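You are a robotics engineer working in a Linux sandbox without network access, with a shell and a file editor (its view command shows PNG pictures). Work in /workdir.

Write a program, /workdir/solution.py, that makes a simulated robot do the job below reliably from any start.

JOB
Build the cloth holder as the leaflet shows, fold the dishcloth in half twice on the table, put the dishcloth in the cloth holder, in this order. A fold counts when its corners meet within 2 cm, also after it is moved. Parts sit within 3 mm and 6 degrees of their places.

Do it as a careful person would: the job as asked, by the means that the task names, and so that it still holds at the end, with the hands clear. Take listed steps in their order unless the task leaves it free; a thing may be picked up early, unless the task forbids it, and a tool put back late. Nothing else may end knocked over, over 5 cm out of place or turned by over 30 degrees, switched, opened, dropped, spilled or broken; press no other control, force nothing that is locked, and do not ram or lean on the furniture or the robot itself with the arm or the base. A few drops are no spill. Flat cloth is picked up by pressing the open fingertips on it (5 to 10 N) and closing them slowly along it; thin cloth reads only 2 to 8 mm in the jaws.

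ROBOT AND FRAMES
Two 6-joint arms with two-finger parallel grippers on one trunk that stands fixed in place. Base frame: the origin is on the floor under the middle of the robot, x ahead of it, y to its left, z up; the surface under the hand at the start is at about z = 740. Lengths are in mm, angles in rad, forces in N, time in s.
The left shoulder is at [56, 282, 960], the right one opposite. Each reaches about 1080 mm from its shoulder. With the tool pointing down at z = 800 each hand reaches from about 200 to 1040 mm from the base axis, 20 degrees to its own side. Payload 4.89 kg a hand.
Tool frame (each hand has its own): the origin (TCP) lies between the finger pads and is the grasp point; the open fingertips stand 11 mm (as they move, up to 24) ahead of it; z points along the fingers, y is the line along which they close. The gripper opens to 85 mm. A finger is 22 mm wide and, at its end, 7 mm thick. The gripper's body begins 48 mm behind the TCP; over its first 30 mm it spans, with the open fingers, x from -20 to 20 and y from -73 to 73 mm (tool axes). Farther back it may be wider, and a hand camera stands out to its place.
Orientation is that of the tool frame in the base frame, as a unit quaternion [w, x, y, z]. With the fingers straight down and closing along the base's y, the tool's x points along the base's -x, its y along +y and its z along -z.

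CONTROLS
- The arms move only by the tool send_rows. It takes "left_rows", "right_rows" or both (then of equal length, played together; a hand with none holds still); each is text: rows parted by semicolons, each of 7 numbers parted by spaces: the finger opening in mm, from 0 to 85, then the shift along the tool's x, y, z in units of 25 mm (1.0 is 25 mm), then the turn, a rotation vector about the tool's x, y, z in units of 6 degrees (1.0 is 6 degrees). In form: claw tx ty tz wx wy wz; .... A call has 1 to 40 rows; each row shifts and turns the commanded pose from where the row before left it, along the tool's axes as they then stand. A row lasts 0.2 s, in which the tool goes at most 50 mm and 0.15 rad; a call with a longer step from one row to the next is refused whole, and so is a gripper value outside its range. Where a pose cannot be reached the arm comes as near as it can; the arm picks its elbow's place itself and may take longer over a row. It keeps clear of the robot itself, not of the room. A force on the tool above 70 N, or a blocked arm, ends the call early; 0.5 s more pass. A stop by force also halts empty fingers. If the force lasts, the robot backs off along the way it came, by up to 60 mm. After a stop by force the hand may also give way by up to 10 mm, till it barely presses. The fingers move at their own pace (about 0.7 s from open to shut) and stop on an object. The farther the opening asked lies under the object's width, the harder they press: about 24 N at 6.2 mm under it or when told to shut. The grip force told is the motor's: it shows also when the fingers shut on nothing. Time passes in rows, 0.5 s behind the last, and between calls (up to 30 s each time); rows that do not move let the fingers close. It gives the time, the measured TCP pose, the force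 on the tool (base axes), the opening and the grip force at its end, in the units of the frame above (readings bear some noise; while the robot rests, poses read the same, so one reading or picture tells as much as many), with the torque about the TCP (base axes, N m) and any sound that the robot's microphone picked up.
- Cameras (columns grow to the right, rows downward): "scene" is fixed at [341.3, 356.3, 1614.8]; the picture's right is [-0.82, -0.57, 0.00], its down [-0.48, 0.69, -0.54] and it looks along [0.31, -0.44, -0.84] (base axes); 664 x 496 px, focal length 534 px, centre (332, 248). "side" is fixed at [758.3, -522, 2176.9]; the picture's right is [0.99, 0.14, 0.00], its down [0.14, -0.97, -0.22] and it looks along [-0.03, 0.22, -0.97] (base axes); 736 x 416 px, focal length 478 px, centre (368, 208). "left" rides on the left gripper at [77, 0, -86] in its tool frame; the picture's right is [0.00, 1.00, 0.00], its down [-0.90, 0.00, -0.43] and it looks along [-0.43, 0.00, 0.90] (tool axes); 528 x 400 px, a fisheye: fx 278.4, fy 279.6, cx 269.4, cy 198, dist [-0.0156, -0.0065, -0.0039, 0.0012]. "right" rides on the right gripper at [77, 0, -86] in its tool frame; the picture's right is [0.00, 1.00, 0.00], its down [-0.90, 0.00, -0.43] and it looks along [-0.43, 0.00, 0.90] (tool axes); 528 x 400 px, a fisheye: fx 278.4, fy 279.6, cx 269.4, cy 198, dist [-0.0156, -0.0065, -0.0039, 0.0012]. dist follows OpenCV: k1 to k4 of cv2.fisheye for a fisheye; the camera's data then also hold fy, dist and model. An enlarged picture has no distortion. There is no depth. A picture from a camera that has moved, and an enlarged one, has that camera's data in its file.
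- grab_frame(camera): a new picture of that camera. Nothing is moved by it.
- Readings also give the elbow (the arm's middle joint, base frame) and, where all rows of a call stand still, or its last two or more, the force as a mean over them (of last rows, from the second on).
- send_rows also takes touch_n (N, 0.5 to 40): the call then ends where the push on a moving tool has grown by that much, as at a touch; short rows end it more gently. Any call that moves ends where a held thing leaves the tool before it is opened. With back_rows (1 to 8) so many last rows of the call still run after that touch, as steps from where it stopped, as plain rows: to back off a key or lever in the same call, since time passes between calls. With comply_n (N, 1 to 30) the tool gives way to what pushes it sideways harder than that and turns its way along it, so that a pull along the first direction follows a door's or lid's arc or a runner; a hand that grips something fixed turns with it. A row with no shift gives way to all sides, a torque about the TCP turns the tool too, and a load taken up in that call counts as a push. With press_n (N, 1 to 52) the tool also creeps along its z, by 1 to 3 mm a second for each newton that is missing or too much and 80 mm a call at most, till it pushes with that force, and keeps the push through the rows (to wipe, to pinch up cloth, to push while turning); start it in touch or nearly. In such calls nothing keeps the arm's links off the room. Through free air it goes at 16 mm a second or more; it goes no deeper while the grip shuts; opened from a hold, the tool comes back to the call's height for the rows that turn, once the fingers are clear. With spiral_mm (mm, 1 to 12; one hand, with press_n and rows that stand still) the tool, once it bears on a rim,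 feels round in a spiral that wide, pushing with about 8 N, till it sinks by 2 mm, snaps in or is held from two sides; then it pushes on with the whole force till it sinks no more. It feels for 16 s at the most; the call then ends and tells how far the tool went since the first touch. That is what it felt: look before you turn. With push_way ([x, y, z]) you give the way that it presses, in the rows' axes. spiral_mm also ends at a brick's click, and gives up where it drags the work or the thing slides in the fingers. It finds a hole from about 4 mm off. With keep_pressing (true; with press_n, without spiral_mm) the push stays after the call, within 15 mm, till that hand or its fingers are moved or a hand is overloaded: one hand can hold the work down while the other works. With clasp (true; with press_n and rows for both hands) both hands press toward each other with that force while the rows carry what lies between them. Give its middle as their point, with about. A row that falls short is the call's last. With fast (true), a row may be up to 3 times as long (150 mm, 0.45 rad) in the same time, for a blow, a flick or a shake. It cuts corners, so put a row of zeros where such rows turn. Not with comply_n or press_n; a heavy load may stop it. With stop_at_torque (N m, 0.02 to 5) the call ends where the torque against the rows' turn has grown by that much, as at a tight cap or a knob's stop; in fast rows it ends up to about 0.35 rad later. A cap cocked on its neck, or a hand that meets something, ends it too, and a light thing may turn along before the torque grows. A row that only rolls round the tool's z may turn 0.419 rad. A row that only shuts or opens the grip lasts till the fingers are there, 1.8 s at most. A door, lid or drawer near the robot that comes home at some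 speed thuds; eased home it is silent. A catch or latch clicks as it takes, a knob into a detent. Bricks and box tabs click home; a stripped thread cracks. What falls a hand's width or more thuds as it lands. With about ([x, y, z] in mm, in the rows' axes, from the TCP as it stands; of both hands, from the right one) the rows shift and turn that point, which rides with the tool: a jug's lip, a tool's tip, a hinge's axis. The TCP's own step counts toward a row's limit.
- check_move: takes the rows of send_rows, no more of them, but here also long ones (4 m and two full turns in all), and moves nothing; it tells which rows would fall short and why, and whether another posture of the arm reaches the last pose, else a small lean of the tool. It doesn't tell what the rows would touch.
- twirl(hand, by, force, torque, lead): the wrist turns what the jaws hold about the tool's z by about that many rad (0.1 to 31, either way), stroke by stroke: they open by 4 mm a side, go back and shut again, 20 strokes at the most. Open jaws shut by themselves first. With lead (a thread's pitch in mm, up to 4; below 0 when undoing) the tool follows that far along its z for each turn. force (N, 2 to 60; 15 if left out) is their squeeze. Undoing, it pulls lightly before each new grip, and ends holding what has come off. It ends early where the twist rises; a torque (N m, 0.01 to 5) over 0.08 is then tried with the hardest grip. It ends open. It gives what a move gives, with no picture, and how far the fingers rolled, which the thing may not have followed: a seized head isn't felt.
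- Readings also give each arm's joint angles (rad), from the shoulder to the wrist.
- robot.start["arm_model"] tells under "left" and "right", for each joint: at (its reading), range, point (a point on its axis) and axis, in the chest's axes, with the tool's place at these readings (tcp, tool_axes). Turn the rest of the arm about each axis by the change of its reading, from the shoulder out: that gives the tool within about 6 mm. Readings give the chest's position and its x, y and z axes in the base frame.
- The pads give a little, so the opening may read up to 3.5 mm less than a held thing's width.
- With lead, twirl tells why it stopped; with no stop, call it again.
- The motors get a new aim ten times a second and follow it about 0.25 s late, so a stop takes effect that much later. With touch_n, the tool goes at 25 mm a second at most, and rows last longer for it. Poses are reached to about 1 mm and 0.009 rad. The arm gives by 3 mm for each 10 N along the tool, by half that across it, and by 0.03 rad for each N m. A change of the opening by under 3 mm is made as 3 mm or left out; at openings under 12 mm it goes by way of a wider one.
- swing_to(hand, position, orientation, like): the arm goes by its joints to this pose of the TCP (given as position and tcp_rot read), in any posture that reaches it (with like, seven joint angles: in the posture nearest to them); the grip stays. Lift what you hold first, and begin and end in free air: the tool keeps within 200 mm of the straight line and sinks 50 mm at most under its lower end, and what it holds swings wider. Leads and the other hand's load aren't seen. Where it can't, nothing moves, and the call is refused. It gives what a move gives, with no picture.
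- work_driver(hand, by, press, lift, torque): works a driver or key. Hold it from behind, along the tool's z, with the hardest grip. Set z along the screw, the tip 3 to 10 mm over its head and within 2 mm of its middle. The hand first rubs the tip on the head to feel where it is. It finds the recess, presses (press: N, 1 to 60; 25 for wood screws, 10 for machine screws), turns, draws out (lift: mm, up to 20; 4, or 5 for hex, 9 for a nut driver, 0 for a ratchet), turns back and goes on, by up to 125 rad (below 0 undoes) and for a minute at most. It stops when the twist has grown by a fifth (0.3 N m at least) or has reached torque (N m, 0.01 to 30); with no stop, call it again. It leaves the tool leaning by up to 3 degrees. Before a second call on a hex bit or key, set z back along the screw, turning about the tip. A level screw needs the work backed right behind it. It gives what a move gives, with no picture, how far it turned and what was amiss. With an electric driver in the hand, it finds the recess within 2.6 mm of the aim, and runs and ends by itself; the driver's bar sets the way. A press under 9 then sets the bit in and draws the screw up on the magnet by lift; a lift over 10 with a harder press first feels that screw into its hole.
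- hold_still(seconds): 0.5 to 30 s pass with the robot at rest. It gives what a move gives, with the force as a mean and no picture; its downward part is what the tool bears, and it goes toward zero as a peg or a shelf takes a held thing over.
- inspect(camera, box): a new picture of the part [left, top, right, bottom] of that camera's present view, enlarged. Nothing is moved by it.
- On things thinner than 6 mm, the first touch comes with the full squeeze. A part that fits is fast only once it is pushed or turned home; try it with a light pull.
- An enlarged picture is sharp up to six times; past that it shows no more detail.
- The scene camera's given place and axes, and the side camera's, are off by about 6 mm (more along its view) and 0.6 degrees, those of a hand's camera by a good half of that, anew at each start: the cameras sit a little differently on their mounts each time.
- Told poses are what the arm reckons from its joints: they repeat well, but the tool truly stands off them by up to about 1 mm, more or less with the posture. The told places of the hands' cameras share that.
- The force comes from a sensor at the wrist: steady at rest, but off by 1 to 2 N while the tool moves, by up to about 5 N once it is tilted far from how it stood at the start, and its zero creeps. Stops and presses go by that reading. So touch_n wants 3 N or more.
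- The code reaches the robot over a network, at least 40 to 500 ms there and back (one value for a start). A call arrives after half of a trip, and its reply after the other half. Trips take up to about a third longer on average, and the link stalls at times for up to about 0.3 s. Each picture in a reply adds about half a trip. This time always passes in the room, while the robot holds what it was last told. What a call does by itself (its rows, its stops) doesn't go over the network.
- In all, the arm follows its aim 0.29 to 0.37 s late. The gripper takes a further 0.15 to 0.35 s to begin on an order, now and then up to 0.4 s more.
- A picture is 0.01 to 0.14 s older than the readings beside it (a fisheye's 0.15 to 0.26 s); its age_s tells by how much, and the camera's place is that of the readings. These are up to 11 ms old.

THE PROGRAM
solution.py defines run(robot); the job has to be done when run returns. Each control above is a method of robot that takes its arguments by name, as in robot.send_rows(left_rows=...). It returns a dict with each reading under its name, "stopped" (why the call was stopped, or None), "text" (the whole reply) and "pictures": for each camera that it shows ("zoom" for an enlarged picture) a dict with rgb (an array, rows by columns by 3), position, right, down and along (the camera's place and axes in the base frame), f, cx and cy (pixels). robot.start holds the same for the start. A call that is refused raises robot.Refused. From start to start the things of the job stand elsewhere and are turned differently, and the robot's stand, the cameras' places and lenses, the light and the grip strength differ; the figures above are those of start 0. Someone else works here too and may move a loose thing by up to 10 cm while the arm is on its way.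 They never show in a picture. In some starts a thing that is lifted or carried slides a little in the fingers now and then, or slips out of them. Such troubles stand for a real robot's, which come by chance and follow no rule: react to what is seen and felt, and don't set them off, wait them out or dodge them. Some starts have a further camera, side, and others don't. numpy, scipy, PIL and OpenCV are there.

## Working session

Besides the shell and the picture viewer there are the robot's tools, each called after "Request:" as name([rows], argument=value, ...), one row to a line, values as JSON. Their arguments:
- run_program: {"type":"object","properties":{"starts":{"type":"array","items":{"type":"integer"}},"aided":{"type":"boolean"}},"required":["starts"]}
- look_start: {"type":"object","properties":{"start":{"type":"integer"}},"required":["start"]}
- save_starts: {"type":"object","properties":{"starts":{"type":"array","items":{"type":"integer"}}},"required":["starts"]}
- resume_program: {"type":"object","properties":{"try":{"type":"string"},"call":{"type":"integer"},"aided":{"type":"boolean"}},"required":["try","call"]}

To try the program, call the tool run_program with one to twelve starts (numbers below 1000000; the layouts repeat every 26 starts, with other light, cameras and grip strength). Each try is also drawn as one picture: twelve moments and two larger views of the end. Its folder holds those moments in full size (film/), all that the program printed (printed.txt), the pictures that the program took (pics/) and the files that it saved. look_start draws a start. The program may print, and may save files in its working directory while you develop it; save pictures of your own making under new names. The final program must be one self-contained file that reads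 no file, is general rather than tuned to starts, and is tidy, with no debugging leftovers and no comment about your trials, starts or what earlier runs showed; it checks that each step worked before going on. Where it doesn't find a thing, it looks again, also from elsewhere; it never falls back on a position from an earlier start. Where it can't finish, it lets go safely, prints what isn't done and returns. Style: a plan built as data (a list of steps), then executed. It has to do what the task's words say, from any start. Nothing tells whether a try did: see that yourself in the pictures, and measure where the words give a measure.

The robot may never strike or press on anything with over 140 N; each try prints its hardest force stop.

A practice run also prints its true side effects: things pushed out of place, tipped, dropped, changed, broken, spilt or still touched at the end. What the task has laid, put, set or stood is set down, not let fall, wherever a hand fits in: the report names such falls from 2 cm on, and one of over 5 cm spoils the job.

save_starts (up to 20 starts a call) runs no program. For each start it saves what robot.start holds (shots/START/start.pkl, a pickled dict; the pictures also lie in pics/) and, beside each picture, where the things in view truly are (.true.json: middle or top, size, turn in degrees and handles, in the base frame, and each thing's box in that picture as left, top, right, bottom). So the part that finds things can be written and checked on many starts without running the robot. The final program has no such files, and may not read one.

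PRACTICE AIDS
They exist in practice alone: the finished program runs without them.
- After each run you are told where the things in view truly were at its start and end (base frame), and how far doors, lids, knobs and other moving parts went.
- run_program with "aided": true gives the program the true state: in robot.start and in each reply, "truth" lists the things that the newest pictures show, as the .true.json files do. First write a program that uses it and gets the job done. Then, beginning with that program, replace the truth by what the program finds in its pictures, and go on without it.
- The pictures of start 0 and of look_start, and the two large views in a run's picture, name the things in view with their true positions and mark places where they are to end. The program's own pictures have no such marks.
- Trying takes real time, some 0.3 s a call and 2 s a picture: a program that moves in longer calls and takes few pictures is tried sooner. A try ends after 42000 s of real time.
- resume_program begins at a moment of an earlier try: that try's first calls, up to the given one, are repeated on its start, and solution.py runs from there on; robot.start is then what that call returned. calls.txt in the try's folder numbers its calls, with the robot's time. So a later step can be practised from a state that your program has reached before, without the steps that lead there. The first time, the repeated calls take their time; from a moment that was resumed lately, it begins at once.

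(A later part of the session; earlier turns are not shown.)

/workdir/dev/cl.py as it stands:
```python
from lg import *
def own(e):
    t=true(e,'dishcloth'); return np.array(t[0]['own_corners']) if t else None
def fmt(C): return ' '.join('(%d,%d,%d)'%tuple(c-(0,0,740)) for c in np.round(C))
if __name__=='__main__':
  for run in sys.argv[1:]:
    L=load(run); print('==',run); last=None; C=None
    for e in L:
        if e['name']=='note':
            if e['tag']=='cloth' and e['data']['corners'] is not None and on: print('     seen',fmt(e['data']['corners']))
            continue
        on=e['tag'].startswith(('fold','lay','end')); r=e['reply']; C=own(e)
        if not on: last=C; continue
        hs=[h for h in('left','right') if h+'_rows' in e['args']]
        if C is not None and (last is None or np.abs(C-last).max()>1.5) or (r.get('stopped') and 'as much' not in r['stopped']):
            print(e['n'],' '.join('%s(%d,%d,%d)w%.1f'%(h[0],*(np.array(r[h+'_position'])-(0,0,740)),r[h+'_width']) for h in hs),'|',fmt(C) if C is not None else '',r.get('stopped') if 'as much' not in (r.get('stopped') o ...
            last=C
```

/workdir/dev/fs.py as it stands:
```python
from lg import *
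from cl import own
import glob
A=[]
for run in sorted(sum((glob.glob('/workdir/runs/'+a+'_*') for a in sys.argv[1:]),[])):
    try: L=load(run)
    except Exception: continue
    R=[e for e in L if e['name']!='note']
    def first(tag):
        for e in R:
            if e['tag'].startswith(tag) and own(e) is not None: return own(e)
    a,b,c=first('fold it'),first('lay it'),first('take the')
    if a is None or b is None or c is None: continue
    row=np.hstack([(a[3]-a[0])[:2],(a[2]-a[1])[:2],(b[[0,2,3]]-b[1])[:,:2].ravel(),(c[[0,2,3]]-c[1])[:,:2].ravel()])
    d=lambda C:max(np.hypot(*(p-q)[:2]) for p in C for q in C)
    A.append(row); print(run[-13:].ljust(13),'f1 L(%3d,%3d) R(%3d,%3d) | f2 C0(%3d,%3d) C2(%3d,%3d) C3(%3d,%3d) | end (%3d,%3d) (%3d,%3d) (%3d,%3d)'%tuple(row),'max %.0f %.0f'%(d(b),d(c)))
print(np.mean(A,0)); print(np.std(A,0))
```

Request:
run_program(starts=[80,81,84,86,89,90,91,95], aided=true)

```text
start 80: the program ran to its end; ended at 230 s after 90 calls; force stops 0; side effects: none; picture: runs/035_start80/film.png
truly, at the start (base frame, mm): cloth holder middle [641.0, 167.0, 754.0], turned -88.0 degrees; corner post middle [505.0, -355.0, 784.0], turned -90.0 degrees; corner post middle [565.0, -355.0, 784.0], turned -90.0 degrees; corner post middle [625.0, -355.0, 784.0], turned -90.0 degrees; corner post middle [685.0, -355.0, 784.0], turned -90.0 degrees; holder rail middle [576.0, -589.0, 747.0], turned 81.0 degrees; holder rail middle [595.0, -470.0, 757.0], turned -90.0 degrees; holder rail middle [595.0, -415.0, 757.0], turned -90.0 degrees; dishcloth middle [606.0, -131.0, 743.0], its own corners [[451.0, 28.0, 743.0], [448.0, -274.0, 745.0], [752.0, -283.0, 743.0], [754.0, 19.0, 743.0]], 100% lying open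; table top [795.0, -140.0, 740.0], turned 90.0 degrees; cloth holder top [641.0, 167.0, 754.0], turned -88.0 degrees; rail board middle [595.0, -440.0, 750.0], turned -90.0 degrees; red t-shirt middle [695.0, 567.0, 742.0], its own corners (two of the hem, then the upper outer ends) [[528.0, 335.0, 742.0], [861.0, 335.0, 742.0], [947.0, 681.0, 743.0], [442.0, 681.0, 743.0]], the middle of its top edge [695.0, 769.0, 742.0], 100% lying open; cloth holder leaflet middle [924.0, -44.0, 873.0], turned -79.0 degrees
truly, at the end (base frame, mm): cloth holder middle [611.0, 195.0, 754.0], turned -91.0 degrees; corner post middle [505.0, -355.0, 784.0], turned -90.0 degrees; corner post middle [565.0, -355.0, 784.0], turned -90.0 degrees; corner post middle [625.0, -355.0, 784.0], turned -90.0 degrees; corner post middle [685.0, -355.0, 784.0], turned -90.0 degrees; holder rail middle [576.0, -589.0, 747.0], turned 81.0 degrees; holder rail middle [595.0, -470.0, 757.0], turned -90.0 degrees; holder rail middle [595.0, -415.0, 757.0], turned -90.0 degrees; dishcloth middle [601.0, 194.0, 768.0], its own corners [[523.0, 133.0, 775.0], [523.0, 134.0, 757.0], [528.0, 120.0, 761.0], [528.0, 123.0, 767.0]], 27% lying open; table top [795.0, -140.0, 740.0], turned 90.0 degrees; cloth holder top [611.0, 195.0, 754.0], turned -91.0 degrees; red t-shirt middle [695.0, 567.0, 742.0], its own corners (two of the hem, then the upper outer ends) [[528.0, 335.0, 742.0], [861.0, 335.0, 742.0], [947.0, 681.0, 743.0], [442.0, 681.0, 743.0]], the middle of its top edge [695.0, 769.0, 742.0], 100% lying open; rail board middle [595.0, -440.0, 750.0], turned -90.0 degrees
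wall 465

start 81: the program ran to its end; ended at 268 s after 107 calls; force stops 0; side effects: none; picture: runs/035_start81/film.png
truly, at the start (base frame, mm): cloth holder middle [562.0, 319.0, 754.0], turned -105.0 degrees; corner post middle [482.0, -218.0, 784.0], turned -88.0 degrees; corner post middle [542.0, -216.0, 784.0], turned -88.0 degrees; corner post middle [602.0, -213.0, 784.0], turned -88.0 degrees; corner post middle [661.0, -211.0, 784.0], turned -88.0 degrees; holder rail middle [578.0, -384.0, 757.0], turned -88.0 degrees; holder rail middle [576.0, -329.0, 757.0], turned -88.0 degrees; holder rail middle [570.0, -259.0, 757.0], turned 86.0 degrees; dishcloth middle [606.0, 19.0, 743.0], its own corners [[451.0, 177.0, 743.0], [448.0, -125.0, 745.0], [752.0, -133.0, 743.0], [754.0, 169.0, 743.0]], 100% lying open; table top [795.0, 10.0, 740.0], turned 90.0 degrees; cloth holder top [562.0, 319.0, 754.0], turned -105.0 degrees; rail board middle [575.0, -299.0, 750.0], turned -88.0 degrees; cloth holder leaflet middle [923.0, 28.0, 873.0], turned -87.0 degrees
truly, at the end (base frame, mm): cloth holder middle [606.0, 342.0, 754.0], turned -92.0 degrees; corner post middle [482.0, -218.0, 784.0], turned -88.0 degrees; corner post middle [542.0, -216.0, 784.0], turned -88.0 degrees; corner post middle [602.0, -213.0, 784.0], turned -88.0 degrees; corner post middle [661.0, -211.0, 784.0], turned -88.0 degrees; holder rail middle [578.0, -384.0, 757.0], turned -88.0 degrees; holder rail middle [576.0, -329.0, 757.0], turned -88.0 degrees; holder rail middle [570.0, -259.0, 757.0], turned 86.0 degrees; dishcloth middle [596.0, 340.0, 768.0], its own corners [[518.0, 280.0, 776.0], [517.0, 281.0, 757.0], [523.0, 267.0, 761.0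], [524.0, 269.0, 767.0]], 26% lying open; table top [795.0, 10.0, 740.0], turned 90.0 degrees; cloth holder top [606.0, 342.0, 754.0], turned -92.0 degrees; red t-shirt middle [695.0, 716.0, 742.0], its own corners (two of the hem, then the upper outer ends) [[528.0, 485.0, 742.0], [861.0, 485.0, 742.0], [947.0, 831.0, 743.0], [443.0, 831.0, 743.0]], the middle of its top edge [695.0, 919.0, 742.0], 100% lying open
wall 628

start 84: the program ran to its end; ended at 287 s after 112 calls; force stops 0; side effects: none; picture: runs/035_start84/film.png
truly, at the start (base frame, mm): cloth holder middle [657.0, 115.0, 754.0], turned -79.0 degrees; corner post middle [530.0, -303.0, 784.0], turned -91.0 degrees; corner post middle [590.0, -304.0, 784.0], turned -91.0 degrees; corner post middle [650.0, -305.0, 784.0], turned -91.0 degrees; corner post middle [710.0, -306.0, 784.0], turned -91.0 degrees; holder rail middle [559.0, -481.0, 757.0], turned 84.0 degrees; holder rail middle [618.0, -420.0, 757.0], turned -91.0 degrees; holder rail middle [619.0, -365.0, 757.0], turned -91.0 degrees; dishcloth middle [656.0, -79.0, 749.0], its own corners [[505.0, 72.0, 743.0], [498.0, -219.0, 745.0], [801.0, -230.0, 743.0], [803.0, 63.0, 770.0]], 100% lying open; table top [845.0, -90.0, 740.0], turned 90.0 degrees; cloth holder top [657.0, 115.0, 754.0], turned -79.0 degrees; rail board middle [619.0, -390.0, 750.0], turned -91.0 degrees; red t-shirt middle [745.0, 617.0, 742.0], its own corners (two of the hem, then the upper outer ends) [[578.0, 385.0, 742.0], [911.0, 385.0, 742.0], [997.0, 731.0, 743.0], [492.0, 731.0, 743.0]], the middle of its top edge [745.0, 819.0, 742.0], 100% lying open
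truly, at the end (base frame, mm): cloth holder middle [605.0, 238.0, 754.0], turned -93.0 degrees; corner post middle [530.0, -303.0, 784.0], turned -91.0 degrees; corner post middle [590.0, -304.0, 784.0], turned -91.0 degrees; corner post middle [650.0, -305.0, 784.0], turned -91.0 degrees; corner post middle [710.0, -306.0, 784.0], turned -91.0 degrees; holder rail middle [559.0, -481.0, 757.0], turned 84.0 degrees; holder rail middle [618.0, -420.0, 757.0], turned -91.0 degrees; holder rail middle [619.0, -365.0, 757.0], turned -91.0 degrees; dishcloth middle [600.0, 243.0, 767.0], its own corners [[521.0, 174.0, 774.0], [524.0, 187.0, 757.0], [522.0, 183.0, 763.0], [529.0, 164.0, 761.0]], 27% lying open; table top [845.0, -90.0, 740.0], turned 90.0 degrees; cloth holder top [605.0, 238.0, 754.0], turned -93.0 degrees; red t-shirt middle [745.0, 617.0, 742.0], its own corners (two of the hem, then the upper outer ends) [[578.0, 385.0, 742.0], [911.0, 385.0, 742.0], [997.0, 731.0, 743.0], [492.0, 731.0, 743.0]], the middle of its top edge [745.0, 819.0, 742.0], 100% lying open; rail board middle [619.0, -390.0, 750.0], turned -91.0 degrees
wall 698

start 86: the program ran to its end; ended at 298 s after 110 calls; force stops 0; side effects: none; picture: runs/035_start86/film.png
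truly, at the start (base frame, mm): cloth holder middle [639.0, 201.0, 754.0], turned -94.0 degrees; corner post middle [544.0, -308.0, 784.0], turned -91.0 degrees; corner post middle [604.0, -309.0, 784.0], turned -91.0 degrees; corner post middle [664.0, -310.0, 784.0], turned -91.0 degrees; corner post middle [724.0, -310.0, 784.0], turned -91.0 degrees; holder rail middle [559.0, -545.0, 754.0], turned 41.0 degrees; holder rail middle [632.0, -424.0, 757.0], turned -91.0 degrees; holder rail middle [633.0, -369.0, 757.0], turned -91.0 degrees; dishcloth middle [656.0, -81.0, 743.0], its own corners [[501.0, 77.0, 743.0], [498.0, -225.0, 745.0], [802.0, -233.0, 743.0], [804.0, 69.0, 743.0]], 100% lying open; table top [845.0, -90.0, 740.0], turned 90.0 degrees; cloth holder top [639.0, 201.0, 754.0], turned -94.0 degrees; rail board middle [632.0, -394.0, 750.0], turned -91.0 degrees
truly, at the end (base frame, mm): cloth holder middle [610.0, 242.0, 754.0], turned -89.0 degrees; corner post middle [544.0, -308.0, 784.0], turned -91.0 degrees; corner post middle [604.0, -309.0, 784.0], turned -91.0 degrees; corner post middle [664.0, -310.0, 784.0], turned -91.0 degrees; corner post middle [724.0, -310.0, 784.0], turned -91.0 degrees; holder rail middle [559.0, -545.0, 754.0], turned 41.0 degrees; holder rail middle [632.0, -424.0, 757.0], turned -91.0 degrees; holder rail middle [633.0, -369.0, 757.0], turned -91.0 degrees; dishcloth middle [604.0, 241.0, 768.0], its own corners [[530.0, 177.0, 777.0], [525.0, 179.0, 757.0], [534.0, 165.0, 762.0], [534.0, 171.0, 768.0]], 27% lying open; table top [845.0, -90.0, 740.0], turned 90.0 degrees; cloth holder top [610.0, 242.0, 754.0], turned -89.0 degrees; red t-shirt middle [745.0, 616.0, 742.0], its own corners (two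 of the hem, then the upper outer ends) [[578.0, 385.0, 742.0], [911.0, 385.0, 742.0], [997.0, 731.0, 743.0], [493.0, 731.0, 743.0]], the middle of its top edge [745.0, 819.0, 742.0], 100% lying open; rail board middle [632.0, -394.0, 750.0], turned -91.0 degrees
wall 628

start 89: the program ran to its end; ended at 345 s after 137 calls; force stops 0; side effects: none; picture: runs/035_start89/film.png
truly, at the start (base frame, mm): cloth holder middle [700.0, 239.0, 754.0], turned -93.0 degrees; corner post middle [538.0, -259.0, 784.0], turned -89.0 degrees; corner post middle [598.0, -258.0, 784.0], turned -89.0 degrees; corner post middle [658.0, -257.0, 784.0], turned -89.0 degrees; corner post middle [718.0, -256.0, 784.0], turned -89.0 degrees; holder rail middle [595.0, -498.0, 747.0], turned 74.0 degrees; holder rail middle [629.0, -373.0, 757.0], turned -89.0 degrees; holder rail middle [629.0, -318.0, 757.0], turned -89.0 degrees; dishcloth middle [656.0, -31.0, 743.0], its own corners [[501.0, 127.0, 743.0], [498.0, -174.0, 745.0], [802.0, -183.0, 743.0], [803.0, 115.0, 758.0]], 100% lying open; table top [845.0, -40.0, 740.0], turned 90.0 degrees; cloth holder top [700.0, 239.0, 754.0], turned -93.0 degrees; rail board middle [629.0, -343.0, 750.0], turned -89.0 degrees; cloth holder leaflet middle [1018.0, -31.0, 873.0], turned -93.0 degrees; red t-shirt middle [745.0, 666.0, 742.0], its own corners (two of the hem, then the upper outer ends) [[578.0, 435.0, 742.0], [911.0, 435.0, 742.0], [997.0, 781.0, 743.0], [493.0, 781.0, 743.0]], the middle of its top edge [745.0, 869.0, 742.0], 100% lying open
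truly, at the end (base frame, mm): cloth holder middle [617.0, 291.0, 754.0], turned -88.0 degrees; corner post middle [538.0, -259.0, 784.0], turned -89.0 degrees; corner post middle [598.0, -258.0, 784.0], turned -89.0 degrees; corner post middle [658.0, -257.0, 784.0], turned -89.0 degrees; corner post middle [718.0, -256.0, 784.0], turned -89.0 degrees; holder rail middle [595.0, -498.0, 747.0], turned 74.0 degrees; holder rail middle [629.0, -373.0, 757.0], turned -89.0 degrees; holder rail middle [629.0, -318.0, 757.0], turned -89.0 degrees; dishcloth middle [608.0, 291.0, 768.0], its own corners [[533.0, 224.0, 775.0], [532.0, 224.0, 757.0], [538.0, 215.0, 763.0], [541.0, 216.0, 768.0]], 26% lying open; table top [845.0, -40.0, 740.0], turned 90.0 degrees; cloth holder top [617.0, 291.0, 754.0], turned -88.0 degrees; red t-shirt middle [745.0, 666.0, 742.0], its own corners (two of the hem, then the upper outer ends) [[578.0, 435.0, 742.0], [911.0, 435.0, 742.0], [997.0, 781.0, 742.0], [493.0, 781.0, 743.0]], the middle of its top edge [745.0, 869.0, 742.0], 100% lying open
wall 853

start 90: the program ran to its end; ended at 273 s after 110 calls; force stops 0; side effects: none; picture: runs/035_start90/film.png
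truly, at the start (base frame, mm): cloth holder middle [681.0, 97.0, 754.0], turned -103.0 degrees; corner post middle [605.0, -355.0, 784.0], turned -90.0 degrees; corner post middle [665.0, -355.0, 784.0], turned -90.0 degrees; corner post middle [725.0, -355.0, 784.0], turned -90.0 degrees; corner post middle [785.0, -355.0, 784.0], turned -90.0 degrees; holder rail middle [667.0, -594.0, 752.0], turned 110.0 degrees; holder rail middle [695.0, -470.0, 757.0], turned -90.0 degrees; holder rail middle [695.0, -415.0, 757.0], turned -90.0 degrees; dishcloth middle [706.0, -130.0, 747.0], its own corners [[556.0, 19.0, 781.0], [549.0, -273.0, 745.0], [852.0, -280.0, 743.0], [839.0, 22.0, 743.0]], 100% lying open; table top [895.0, -140.0, 740.0], turned 90.0 degrees; cloth holder top [681.0, 97.0, 754.0], turned -103.0 degrees; rail board middle [695.0, -440.0, 750.0], turned -90.0 degrees
truly, at the end (base frame, mm): cloth holder middle [658.0, 183.0, 754.0], turned -88.0 degrees; corner post middle [605.0, -355.0, 784.0], turned -90.0 degrees; corner post middle [665.0, -355.0, 784.0], turned -90.0 degrees; corner post middle [725.0, -355.0, 784.0], turned -90.0 degrees; corner post middle [785.0, -355.0, 784.0], turned -90.0 degrees; holder rail middle [667.0, -594.0, 752.0], turned 110.0 degrees; holder rail middle [695.0, -470.0, 757.0], turned -90.0 degrees; holder rail middle [695.0, -415.0, 757.0], turned -90.0 degrees; dishcloth middle [651.0, 182.0, 768.0], its own corners [[575.0, 114.0, 775.0], [576.0, 120.0, 757.0], [585.0, 106.0, 761.0], [581.0, 108.0, 766.0]], 27% lying open; table top [895.0, -140.0, 740.0], turned 90.0 degrees; cloth holder top [658.0, 183.0, 754.0], turned -88.0 degrees; rail board middle [695.0, -440.0, 750.0], turned -90.0 degrees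; red t-shirt middle [795.0, 566.0, 742.0], its own corners (two of the hem, then the upper outer ends) [[628.0, 335.0, 742.0], [961.0, 335.0, 742.0], [1047.0, 681.0, 743.0], [543.0, 681.0, 743.0]], the middle of its top edge [795.0, 769.0, 742.0], 100% lying open
wall 622

start 91: the program ran to its end; ended at 301 s after 100 calls; force stops 0; side effects: none; picture: runs/035_start91/film.png
truly, at the start (base frame, mm): cloth holder middle [835.0, 134.0, 754.0], turned -100.0 degrees; corner post middle [705.0, -305.0, 784.0], turned -90.0 degrees; corner post middle [765.0, -305.0, 784.0], turned -90.0 degrees; corner post middle [825.0, -305.0, 784.0], turned -90.0 degrees; corner post middle [885.0, -305.0, 784.0], turned -90.0 degrees; holder rail middle [783.0, -560.0, 747.0], turned 80.0 degrees; holder rail middle [728.0, -423.0, 757.0], turned -100.0 degrees; holder rail middle [795.0, -365.0, 757.0], turned -90.0 degrees; dishcloth middle [806.0, -80.0, 748.0], its own corners [[669.0, 80.0, 743.0], [649.0, -222.0, 745.0], [953.0, -230.0, 743.0], [953.0, 61.0, 756.0]], 100% lying open; table top [995.0, -90.0, 740.0], turned 90.0 degrees; cloth holder top [835.0, 134.0, 754.0], turned -100.0 degrees; red t-shirt middle [895.0, 616.0, 742.0], its own corners (two of the hem, then the upper outer ends) [[728.0, 385.0, 742.0], [1061.0, 385.0, 742.0], [1147.0, 731.0, 743.0], [643.0, 731.0, 743.0]], the middle of its top edge [895.0, 819.0, 742.0], 100% lying open
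truly, at the end (base frame, mm): cloth holder middle [745.0, 232.0, 754.0], turned -93.0 degrees; corner post middle [705.0, -305.0, 784.0], turned -90.0 degrees; corner post middle [765.0, -305.0, 784.0], turned -90.0 degrees; corner post middle [825.0, -305.0, 784.0], turned -90.0 degrees; corner post middle [885.0, -305.0, 784.0], turned -90.0 degrees; holder rail middle [783.0, -560.0, 747.0], turned 80.0 degrees; holder rail middle [728.0, -423.0, 757.0], turned -100.0 degrees; holder rail middle [795.0, -365.0, 757.0], turned -90.0 degrees; dishcloth middle [739.0, 234.0, 768.0], its own corners [[658.0, 171.0, 774.0], [662.0, 173.0, 757.0], [666.0, 162.0, 762.0], [662.0, 165.0, 767.0]], 27% lying open; table top [995.0, -90.0, 740.0], turned 90.0 degrees; cloth holder top [745.0, 232.0, 754.0], turned -93.0 degrees
wall 687

start 95: the program ran to its end; ended at 337 s after 129 calls; force stops 0; side effects: none; picture: runs/035_start95/film.png
truly, at the start (base frame, mm): cloth holder middle [869.0, 203.0, 754.0], turned -94.0 degrees; corner post middle [712.0, -346.0, 784.0], turned -95.0 degrees; corner post middle [772.0, -352.0, 784.0], turned -95.0 degrees; corner post middle [832.0, -357.0, 784.0], turned -95.0 degrees; corner post middle [891.0, -362.0, 784.0], turned -95.0 degrees; holder rail middle [737.0, -608.0, 753.0], turned -140.0 degrees; holder rail middle [792.0, -469.0, 757.0], turned -95.0 degrees; holder rail middle [796.0, -414.0, 757.0], turned -95.0 degrees; dishcloth middle [806.0, -131.0, 743.0], its own corners [[651.0, 27.0, 743.0], [648.0, -275.0, 745.0], [952.0, -283.0, 743.0], [954.0, 19.0, 743.0]], 100% lying open; table top [995.0, -140.0, 740.0], turned 90.0 degrees; cloth holder top [869.0, 203.0,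 754.0], turned -94.0 degrees; rail board middle [794.0, -439.0, 750.0], turned -95.0 degrees
truly, at the end (base frame, mm): cloth holder middle [742.0, 183.0, 754.0], turned -89.0 degrees; corner post middle [712.0, -346.0, 784.0], turned -95.0 degrees; corner post middle [772.0, -352.0, 784.0], turned -95.0 degrees; corner post middle [832.0, -357.0, 784.0], turned -95.0 degrees; corner post middle [891.0, -362.0, 784.0], turned -95.0 degrees; holder rail middle [737.0, -608.0, 753.0], turned -140.0 degrees; holder rail middle [792.0, -469.0, 757.0], turned -95.0 degrees; holder rail middle [796.0, -414.0, 757.0], turned -95.0 degrees; dishcloth middle [734.0, 182.0, 768.0], its own corners [[659.0, 117.0, 777.0], [658.0, 119.0, 758.0], [665.0, 108.0, 765.0], [668.0, 102.0, 770.0]], 27% lying open; table top [995.0, -140.0, 740.0], turned 90.0 degrees; cloth holder top [742.0, 183.0, 754.0], turned -89.0 degrees
wall 672
```

```bash
cd /workdir/dev; python3 fs.py 035; python3 f3.py 035 | head -8
```

```text
s/035_start80 f1 L( -2,-11) R(  0, -2) | f2 C0(  8,  7) C2(  0, -3) C3(  5,  0) | end (  0, -1) (  5,-14) (  5,-11) max 13 15
s/035_start81 f1 L( -4,-11) R(  0, -4) | f2 C0(  6,  8) C2( -1, -4) C3(  3,  0) | end (  1, -1) (  6,-14) (  7,-12) max 14 15
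s/035_start84 f1 L( -2,-12) R(  1, -2) | f2 C0(  9,-12) C2(  1, -3) C3(  8,-21) | end ( -3,-13) ( -2, -4) (  5,-23) max 22 24
s/035_start86 f1 L( -3,-12) R(  2, -4) | f2 C0(  9,  7) C2(  2, -4) C3(  6,  2) | end (  5, -2) (  9,-14) (  9, -8) max 13 17
s/035_start89 f1 L(  0, -9) R(  1, -1) | f2 C0(  5,  5) C2(  0, -1) C3(  4,  0) | end (  1,  0) (  6, -9) (  9, -8) max 8 12
s/035_start90 f1 L( -2, -9) R(  3, -3) | f2 C0(  4,  3) C2(  2, -3) C3(  0, -2) | end ( -1, -6) (  9,-14) (  5,-12) max 6 17
s/035_start91 f1 L( -5,-12) R(  3, -3) | f2 C0(  6,  3) C2(  2, -3) C3(  0, -1) | end ( -4, -2) (  4,-11) (  0, -8) max 7 12
s/035_start95 f1 L( -2,-11) R(  6,  1) | f2 C0(  3,  8) C2(  1,  0) C3(  5, -5) | end (  1, -2) (  7,-11) ( 10,-17) max 13 20
[ -2.5 -10.9   2.   -2.2   6.2   3.6   0.9  -2.6   3.9  -3.4   0.   -3.4   5.5 -11.4   6.2 -12.4]
[1.4 1.2 1.9 1.6 2.1 6.2 1.1 1.3 2.6 6.9 2.6 4.  3.3 3.3 3.  4.9]
035_start80   70.7  -16.5   71.4  -16.8   67.4   69.7   69.1  -27.9   69.1   65.9    0.0   -2.0   10.5    9.2   -0.2   -0.9   19.0    8.0    7.0
035_start81   71.5  -18.0   72.6  -18.3   67.3   69.5   67.0  -28.8   67.5   65.4    0.6   -4.0   10.7   10.0    0.2   -1.0   18.0    6.0    8.0
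035_start84   71.0  -15.8   71.5  -15.7   69.3   70.2   67.4  -33.1   69.5   66.6    2.2   -2.1    8.1    7.2    0.1   -0.8   22.0    8.9  -12.1
035_start86   71.2  -16.1   71.9  -16.6   65.1   69.9   65.3  -29.0   66.8   65.6    1.5   -3.0   11.2   10.4    0.2   -3.1   19.0    9.0    7.0
035_start89   73.6  -17.2   74.7  -16.4   66.9   69.3   71.5  -26.9   68.5   67.7   -3.0   -0.0    8.1    6.8    0.2    0.1   20.0    5.0    5.0
035_start90   72.8  -18.9   73.9  -18.1   63.9   68.5   69.9  -27.2   66.3   65.6   -3.6   -2.1    8.4    6.8    0.4   -0.7   19.0    4.0    2.9
035_start91   70.7  -16.9   71.9  -16.0   64.4   68.3   66.9  -27.4   64.6   66.6   -2.4   -5.2    8.3    7.2    0.4   -2.7   20.0    6.0    2.9
035_start95   73.2  -17.0   73.7  -16.5   69.3   69.3   70.9  -27.1   72.2   68.8    1.2   -2.3   10.2    8.0   -0.5    0.4   18.0    3.2    7.9
```

```bash
cd /workdir/dev; cat src/a_core.py src/z_plan.py
```

```text
"""Builds the cloth holder, folds the dishcloth in half twice and lays it in the holder.

Everything is found with the two hand cameras. Lengths are in mm and angles in rad, in the base frame.
"""
import cv2
import numpy as np
from scipy import ndimage
from scipy.optimize import least_squares
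from scipy.spatial.transform import Rotation

HANDS = ('left', 'right')
UP = np.array([0.0, 0.0, 1.0])
TABLE = 740.0
TRAVEL = TABLE + 150        # TCP height at which an empty hand clears the parts
WRIST_TO_TCP = 242.0
WRIST_REACH = 892.0         # safe distance of the wrist from the arm's first joint
FINGER_LINE = 0.06          # slope of the camera ray below which the fingers hide the view
SIGHT = 0.12                # angle from the tool's z to the middle of the free view


class Trouble(Exception):
    """A step went wrong; another attempt may mend it."""


# ---------------------------------------------------------------- geometry

def turn(rotvec):
    return Rotation.from_rotvec(rotvec).as_matrix()


def heading(angle):
    return np.array([np.cos(angle), np.sin(angle), 0.0])


def bearing(vector):
    return np.arctan2(vector[1], vector[0])


def unit(vector):
    return vector / np.linalg.norm(vector, axis=-1, keepdims=True)


def at_height(point, z):
    return np.array([point[0], point[1], z])


def flat_distance(a, b):
    return np.hypot(a[0] - b[0], a[1] - b[1])


def wrap(angle, period=2 * np.pi):
    return (angle + period / 2) % period - period / 2


def pointing_down(yaw=0.0, lean=0.0, toward=0.0):
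    """Tool axes with the fingers down, turned by yaw, their tips then leant toward a bearing."""
    return turn(lean * heading(toward - np.pi / 2)) @ turn(yaw * UP) @ np.diag([-1.0, 1.0, -1.0])


def tip_ahead(opening):
    """How far the fingertips stand ahead of the TCP."""
    return np.interp(opening, [0, 14, 36, 50, 70, 85], [24, 23.6, 21, 18.5, 15, 11])


def by_tips(tips, axes, opening=0):
    """The pose of the TCP that puts the fingertips at a place."""
    return tips - tip_ahead(opening) * axes[:, 2], axes


# ---------------------------------------------------------------- pictures

class View:
    """A picture with its camera; mount is the shift and turn by which the camera sits off its told pose."""

    def __init__(self, picture, mount, white=128):
        self.lens = picture
        self.rgb = np.float32(np.asarray(picture['rgb']) / white * 128)
        self.told = np.array(picture['position'], float)
        self.axes = np.column_stack([picture['right'], picture['down'], picture['along']])
        self.mount = mount

    @property
    def eye(self):
        return self.told + self.axes @ self.mount[:3]

    def local(self, points, mount=None):
        mount = self.mount if mount is None else mount
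        return ((points - self.told) @ self.axes - mount[:3]) @ turn(mount[3:])

    def in_line(self, point, others):
        """Tells whether the line of sight through a point passes close by one of some others."""
        return any(np.linalg.norm(np.cross(unit(point - self.eye), other - self.eye)) < 25 for other in others)

    def pixels(self, local):
        x, y, z = np.moveaxis(local, -1, 0)
        lens = self.lens
        if lens.get('model') == 'fisheye':
            radius = np.hypot(x, y) + 1e-9
            angle = np.minimum(np.arctan2(radius, z), 1.5)
            scale = angle * np.polyval([*lens['dist'][::-1], 1], angle ** 2) / radius
        else:
            scale = 1 / np.maximum(z, 1e-3)
        return lens['cx'] + lens['f'] * x * scale, lens['cy'] + lens.get('fy', lens['f']) * y * scale

    def sample(self, points, past_fingers=False):
        """The colours at a grid of points in the room, and which of these points are in free view."""
        local = self.local(points)
        u, v = self.pixels(local)
        height, width = self.rgb.shape[:2]
        seen = (u > 1) & (u < width - 2) & (v > 1) & (v < height - 2)
        seen &= local[..., 2] > 0.55 * np.linalg.norm(local, axis=-1)
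        if not past_fingers:
            seen &= local[..., 1] < FINGER_LINE * local[..., 2]
        return cv2.remap(self.rgb, np.float32(u - 0.5), np.float32(v - 0.5), cv2.INTER_LINEAR), seen


# ---------------------------------------------------------------- the robot

class Arms:
    """Moves the hands through poses of the base frame and takes pictures with their cameras."""

    def __init__(self, robot):
        self.robot = robot
        self.reading = robot.start
        self.claw = {hand: 85.0 for hand in HANDS}
        self.pinning = None
        self.mount = {hand: np.zeros(6) for hand in HANDS}
        self.white = {hand: 128 for hand in HANDS}
        self.first_view, self.camera, self.shoulder = {}, {}, {}
        for hand in HANDS:
            view = self.first_view[hand] = View(robot.start['pictures'][hand], self.mount[hand])
            position, axes = self.pose(hand)
            self.camera[hand] = axes.T @ (view.told - position), axes.T @ view.axes
            self.shoulder[hand] = np.add(robot.start['chest position'], robot.start['arm_model'][hand]['point'][0])

    def pose(self, hand):
        w, x, y, z = self.reading[hand + '_tcp_rot']
        return np.array(self.reading[hand + '_position'], float), Rotation.from_quat([x, y, z, w]).as_matrix()

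    def position(self, hand):
        return self.pose(hand)[0]

    def width(self, hand):
        return self.reading[hand + '_width']

    def force(self, hand):
        return np.array(self.reading[hand + '_wrist_force'])

    def slack(self, hand, position, axes):
        """How much reach the arm has to spare at a pose."""
        return WRIST_REACH - np.linalg.norm(position - WRIST_TO_TCP * axes[:, 2] - self.shoulder[hand])

    def rows(self, hand, track):
        position, axes = self.pose(hand)
        rows = []
        for next_position, next_axes, claw in track:
            shift = axes.T @ (next_position - position) / 25
            twist = Rotation.from_matrix(axes.T @ next_axes).as_rotvec() / np.radians(6)
            rows.append(' '.join('%.5f' % value for value in (claw, *shift, *twist)))
            position, axes = next_position, next_axes
        return ';'.join(rows)

    def play(self, tracks, **options):
        """Plays (position, axes, opening) rows for one hand or both; tells whether they ran unstopped."""
        for first in range(0, max(map(len, tracks.values())), 40):
            parts = {hand: track[first:first + 40] for hand, track in tracks.items()}
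            rows = {hand + '_rows': self.rows(hand, part) for hand, part in parts.items()}
            self.reading = self.robot.send_rows(**rows, **options)
            self.claw.update({hand: part[-1][2] for hand, part in parts.items()})
            if self.reading['stopped']:
                return False
        return True

    def tracks(self, ways, step, claw=None):
        """Rows that lead each hand straight from one (position, axes) of its way to the next."""
        here = {hand: self.pose(hand) for hand in ways}
        tracks = {hand: [] for hand in ways}
        for goals in zip(*ways.values()):
            legs = {hand: (goal[0] - here[hand][0], Rotation.from_matrix(here[hand][1].T @ goal[1]).as_rotvec())
                    for hand, goal in zip(ways, goals)}
            count = 1 + int(max(max(np.linalg.norm(shift) / step, np.linalg.norm(twist) / 0.14)
                                for shift, twist in legs.values()))
            for hand, (shift, twist) in legs.items():
                opening = self.claw[hand] if claw is None else claw
                tracks[hand] += [(here[hand][0] + t * shift, here[hand][1] @ turn(t * twist), opening)
                                 for t in np.arange(1, count + 1) / count]
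            here = dict(zip(ways, goals))
        return tracks

    def follow(self, ways, step=45, claw=None):
        """Leads the hands along their ways through free air and makes sure that they arrive."""
        for _ in range(2):
            if not self.play(self.tracks(ways, step, claw)):
                raise Trouble('a move was %s' % self.reading['stopped'])
            miss = max(np.linalg.norm(self.position(hand) - way[-1][0]) for hand, way in ways.items())
            if miss < 4:
                return
            if miss > 20:
                break
            ways = {hand: way[-1:] for hand, way in ways.items()}
        raise Trouble('a hand did not reach its place')

    def move(self, hand, position, axes=None, **options):
        self.follow({hand: [(position, self.pose(hand)[1] if axes is None else axes)]}, **options)

    def way_over(self, hand, position, axes, height=TRAVEL):
        """A way that rises to a height, crosses and sinks; the wrist turns by way of its rest position."""
        here, here_axes = self.pose(hand)
        start = at_height(here, max(here[2], height))
        end = at_height(position, max(position[2], height))
        yaws = [wrap(bearing(a[:, 1] + np.cross(a[:, 0], UP)) - np.pi / 2) for a in (here_axes, axes)]
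        if abs(yaws[1] - yaws[0]) > 2.5:
            halfway = pointing_down(np.mean(yaws))
        else:
            halfway = here_axes @ turn(Rotation.from_matrix(here_axes.T @ axes).as_rotvec() / 2)
        return [(start, here_axes), ((start + end) / 2, halfway), (end, axes), (position, axes)]

    def park(self, *hands):
        """Takes hands out to their own sides, clear of the work and of the other arm."""
        places = {hand: self.shoulder[hand] * (1, 1.65, 1) + (370, 0, 0) for hand in hands}
        ways = {hand: self.way_over(hand, place, pointing_down()) for hand, place in places.items()
                if flat_distance(self.position(hand), place) > 30}
        if ways:
            self.follow(ways)

    def travel(self, hand, position, axes, height=TRAVEL, **options):
        """Takes one hand over the table to a pose, after the other has made room if it is in the way."""
        other = HANDS[hand == 'left']
        outward = np.sign(self.shoulder[other][1])
        if (self.position(other)[1] - position[1]) * outward < 330 and other != self.pinning:
            self.park(other)
        self.follow({hand: self.way_over(hand, position, axes, height)}, **options)

    def lower(self, hand, goal, axes=None, force=5, step=3):
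        """Feels its way down to a position; tells whether it came to bear on something."""
        way = {hand: [(goal, self.pose(hand)[1] if axes is None else axes)]}
        unloaded = self.force(hand)
        for _ in range(3):
            arrived = self.play(self.tracks(way, step), touch_n=force)
            bearing_on = np.linalg.norm(self.force(hand) - unloaded) > (3 if arrived else 1.5)
            if arrived or bearing_on:
                return bearing_on
        return True

    def rise(self, hand):
        """Lifts an open hand off whatever it bears on; if the arm gets no farther, the hand turns upright."""
        position, axes = self.pose(hand)
        for goal_axes in (axes, axes, turn(np.cross(UP, axes[:, 2])) @ axes):
            if self.position(hand)[2] < TRAVEL - 5:
                self.play(self.tracks({hand: [(at_height(position, TRAVEL), goal_axes)]}, 20))

    def grip(self, hands, openings, **options):
        return self.play({hand: [(*self.pose(hand), opening) for opening in openings] for hand in hands}, **options)

    def snap(self, hand, target=None, radius=None):
        """The whole picture of a hand's camera, or an enlarged one of a target."""
        if target is None:
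            return View(self.robot.grab_frame(camera=hand)['pictures'][hand], self.mount[hand], self.white[hand])
        position, axes = self.pose(hand)
        place, camera_axes = self.camera[hand]
        whole = self.first_view[hand]
        local = ((target - position) @ axes - place) @ camera_axes
        size = np.array(whole.rgb.shape[1::-1])
        middle = np.clip(whole.pixels(local), 20, size - 20)
        half = whole.lens['f'] * np.arctan(radius / np.linalg.norm(local))
        box = [int(value) for value in (*np.maximum(middle - half, 0), *np.minimum(middle + half, size))]
        return View(self.robot.inspect(camera=hand, box=box)['pictures']['zoom'], self.mount[hand], self.white[hand])

    def viewpoint(self, hand, target, distance, yaw=0.0, slant=0.0):
        """A pose that puts the target in the middle of the free view, as steep as the arm's reach allows."""
        sight = np.array([-np.sin(SIGHT), 0, np.cos(SIGHT)])
        outward = bearing(target - self.shoulder[hand])
        for lean in np.arange(0, 0.9, 0.05):
            axes = turn(lean * heading(outward - np.pi / 2)) @ pointing_down(yaw, slant, yaw)
            position = target - axes @ (self.camera[hand][0] + distance * sight)
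            if self.slack(hand, position, axes) > 10:
                break
        return position, axes

    def look(self, hand, target, radius, distance, yaw=0.0, slant=0.0):
        self.travel(hand, *self.viewpoint(hand, target, distance, yaw, slant))
        return self.snap(hand, target, radius) if radius else self.snap(hand)


# ---------------------------------------------------------------- the plan

def stand_clear(bench):
    bench.arms.park(*HANDS)


PLAN = [
    ('find the things', survey),
    ('slide the base clear of the dishcloth', make_room),
    ('calibrate the left camera', calibrate, 'left'),
    ('calibrate the right camera', calibrate, 'right'),
    ('set the back left post', fit_post, (1, 1)),
    ('set the front left post', fit_post, (-1, 1)),
    ('set the back right post', fit_post, (1, -1)),
    ('set the front right post', fit_post, (-1, -1)),
    ('put on the left rail', fit_rail, (0, 1)),
    ('put on the right rail', fit_rail, (0, -1)),
    ('put on the back rail', fit_rail, (1, 0)),
    ('fold the dishcloth in half', first_fold),
    ('fold it in half again', second_fold),
    ('lay it into the holder', stow_cloth),
    ('take the hands clear', stand_clear),
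]
ATTEMPTS = 8


def let_go(bench):
    """Sets down whatever a hand still holds, opens it and lifts it clear."""
    arms = bench.arms
    bench.posts, bench.rails = [], []
    for hand in HANDS:
        if arms.claw[hand] == 0:
            bench.lost.insert(0, arms.position(hand))
            if arms.width(hand) > 1.5:
                arms.lower(hand, at_height(arms.position(hand), TABLE + 25), step=5)
            arms.grip([hand], [40])
        arms.rise(hand)
    unpin_cloth(bench)


def carry_out(bench, name, action, *arguments):
    for _ in range(ATTEMPTS):
        try:
            action(bench, *arguments)
            return True
        except (Trouble, ValueError, bench.arms.robot.Refused) as trouble:
            print('%s: %s' % (name, trouble))
        try:
            let_go(bench)
        except (Trouble, ValueError, bench.arms.robot.Refused) as trouble:
            print('letting go: %s' % trouble)
    return False


def run(robot):
    bench = Bench(robot)
    for index, step in enumerate(PLAN):
        if not carry_out(bench, *step):
            print('Not done: ' + '; '.join(name for name, *_ in PLAN[index:]))
            return
```

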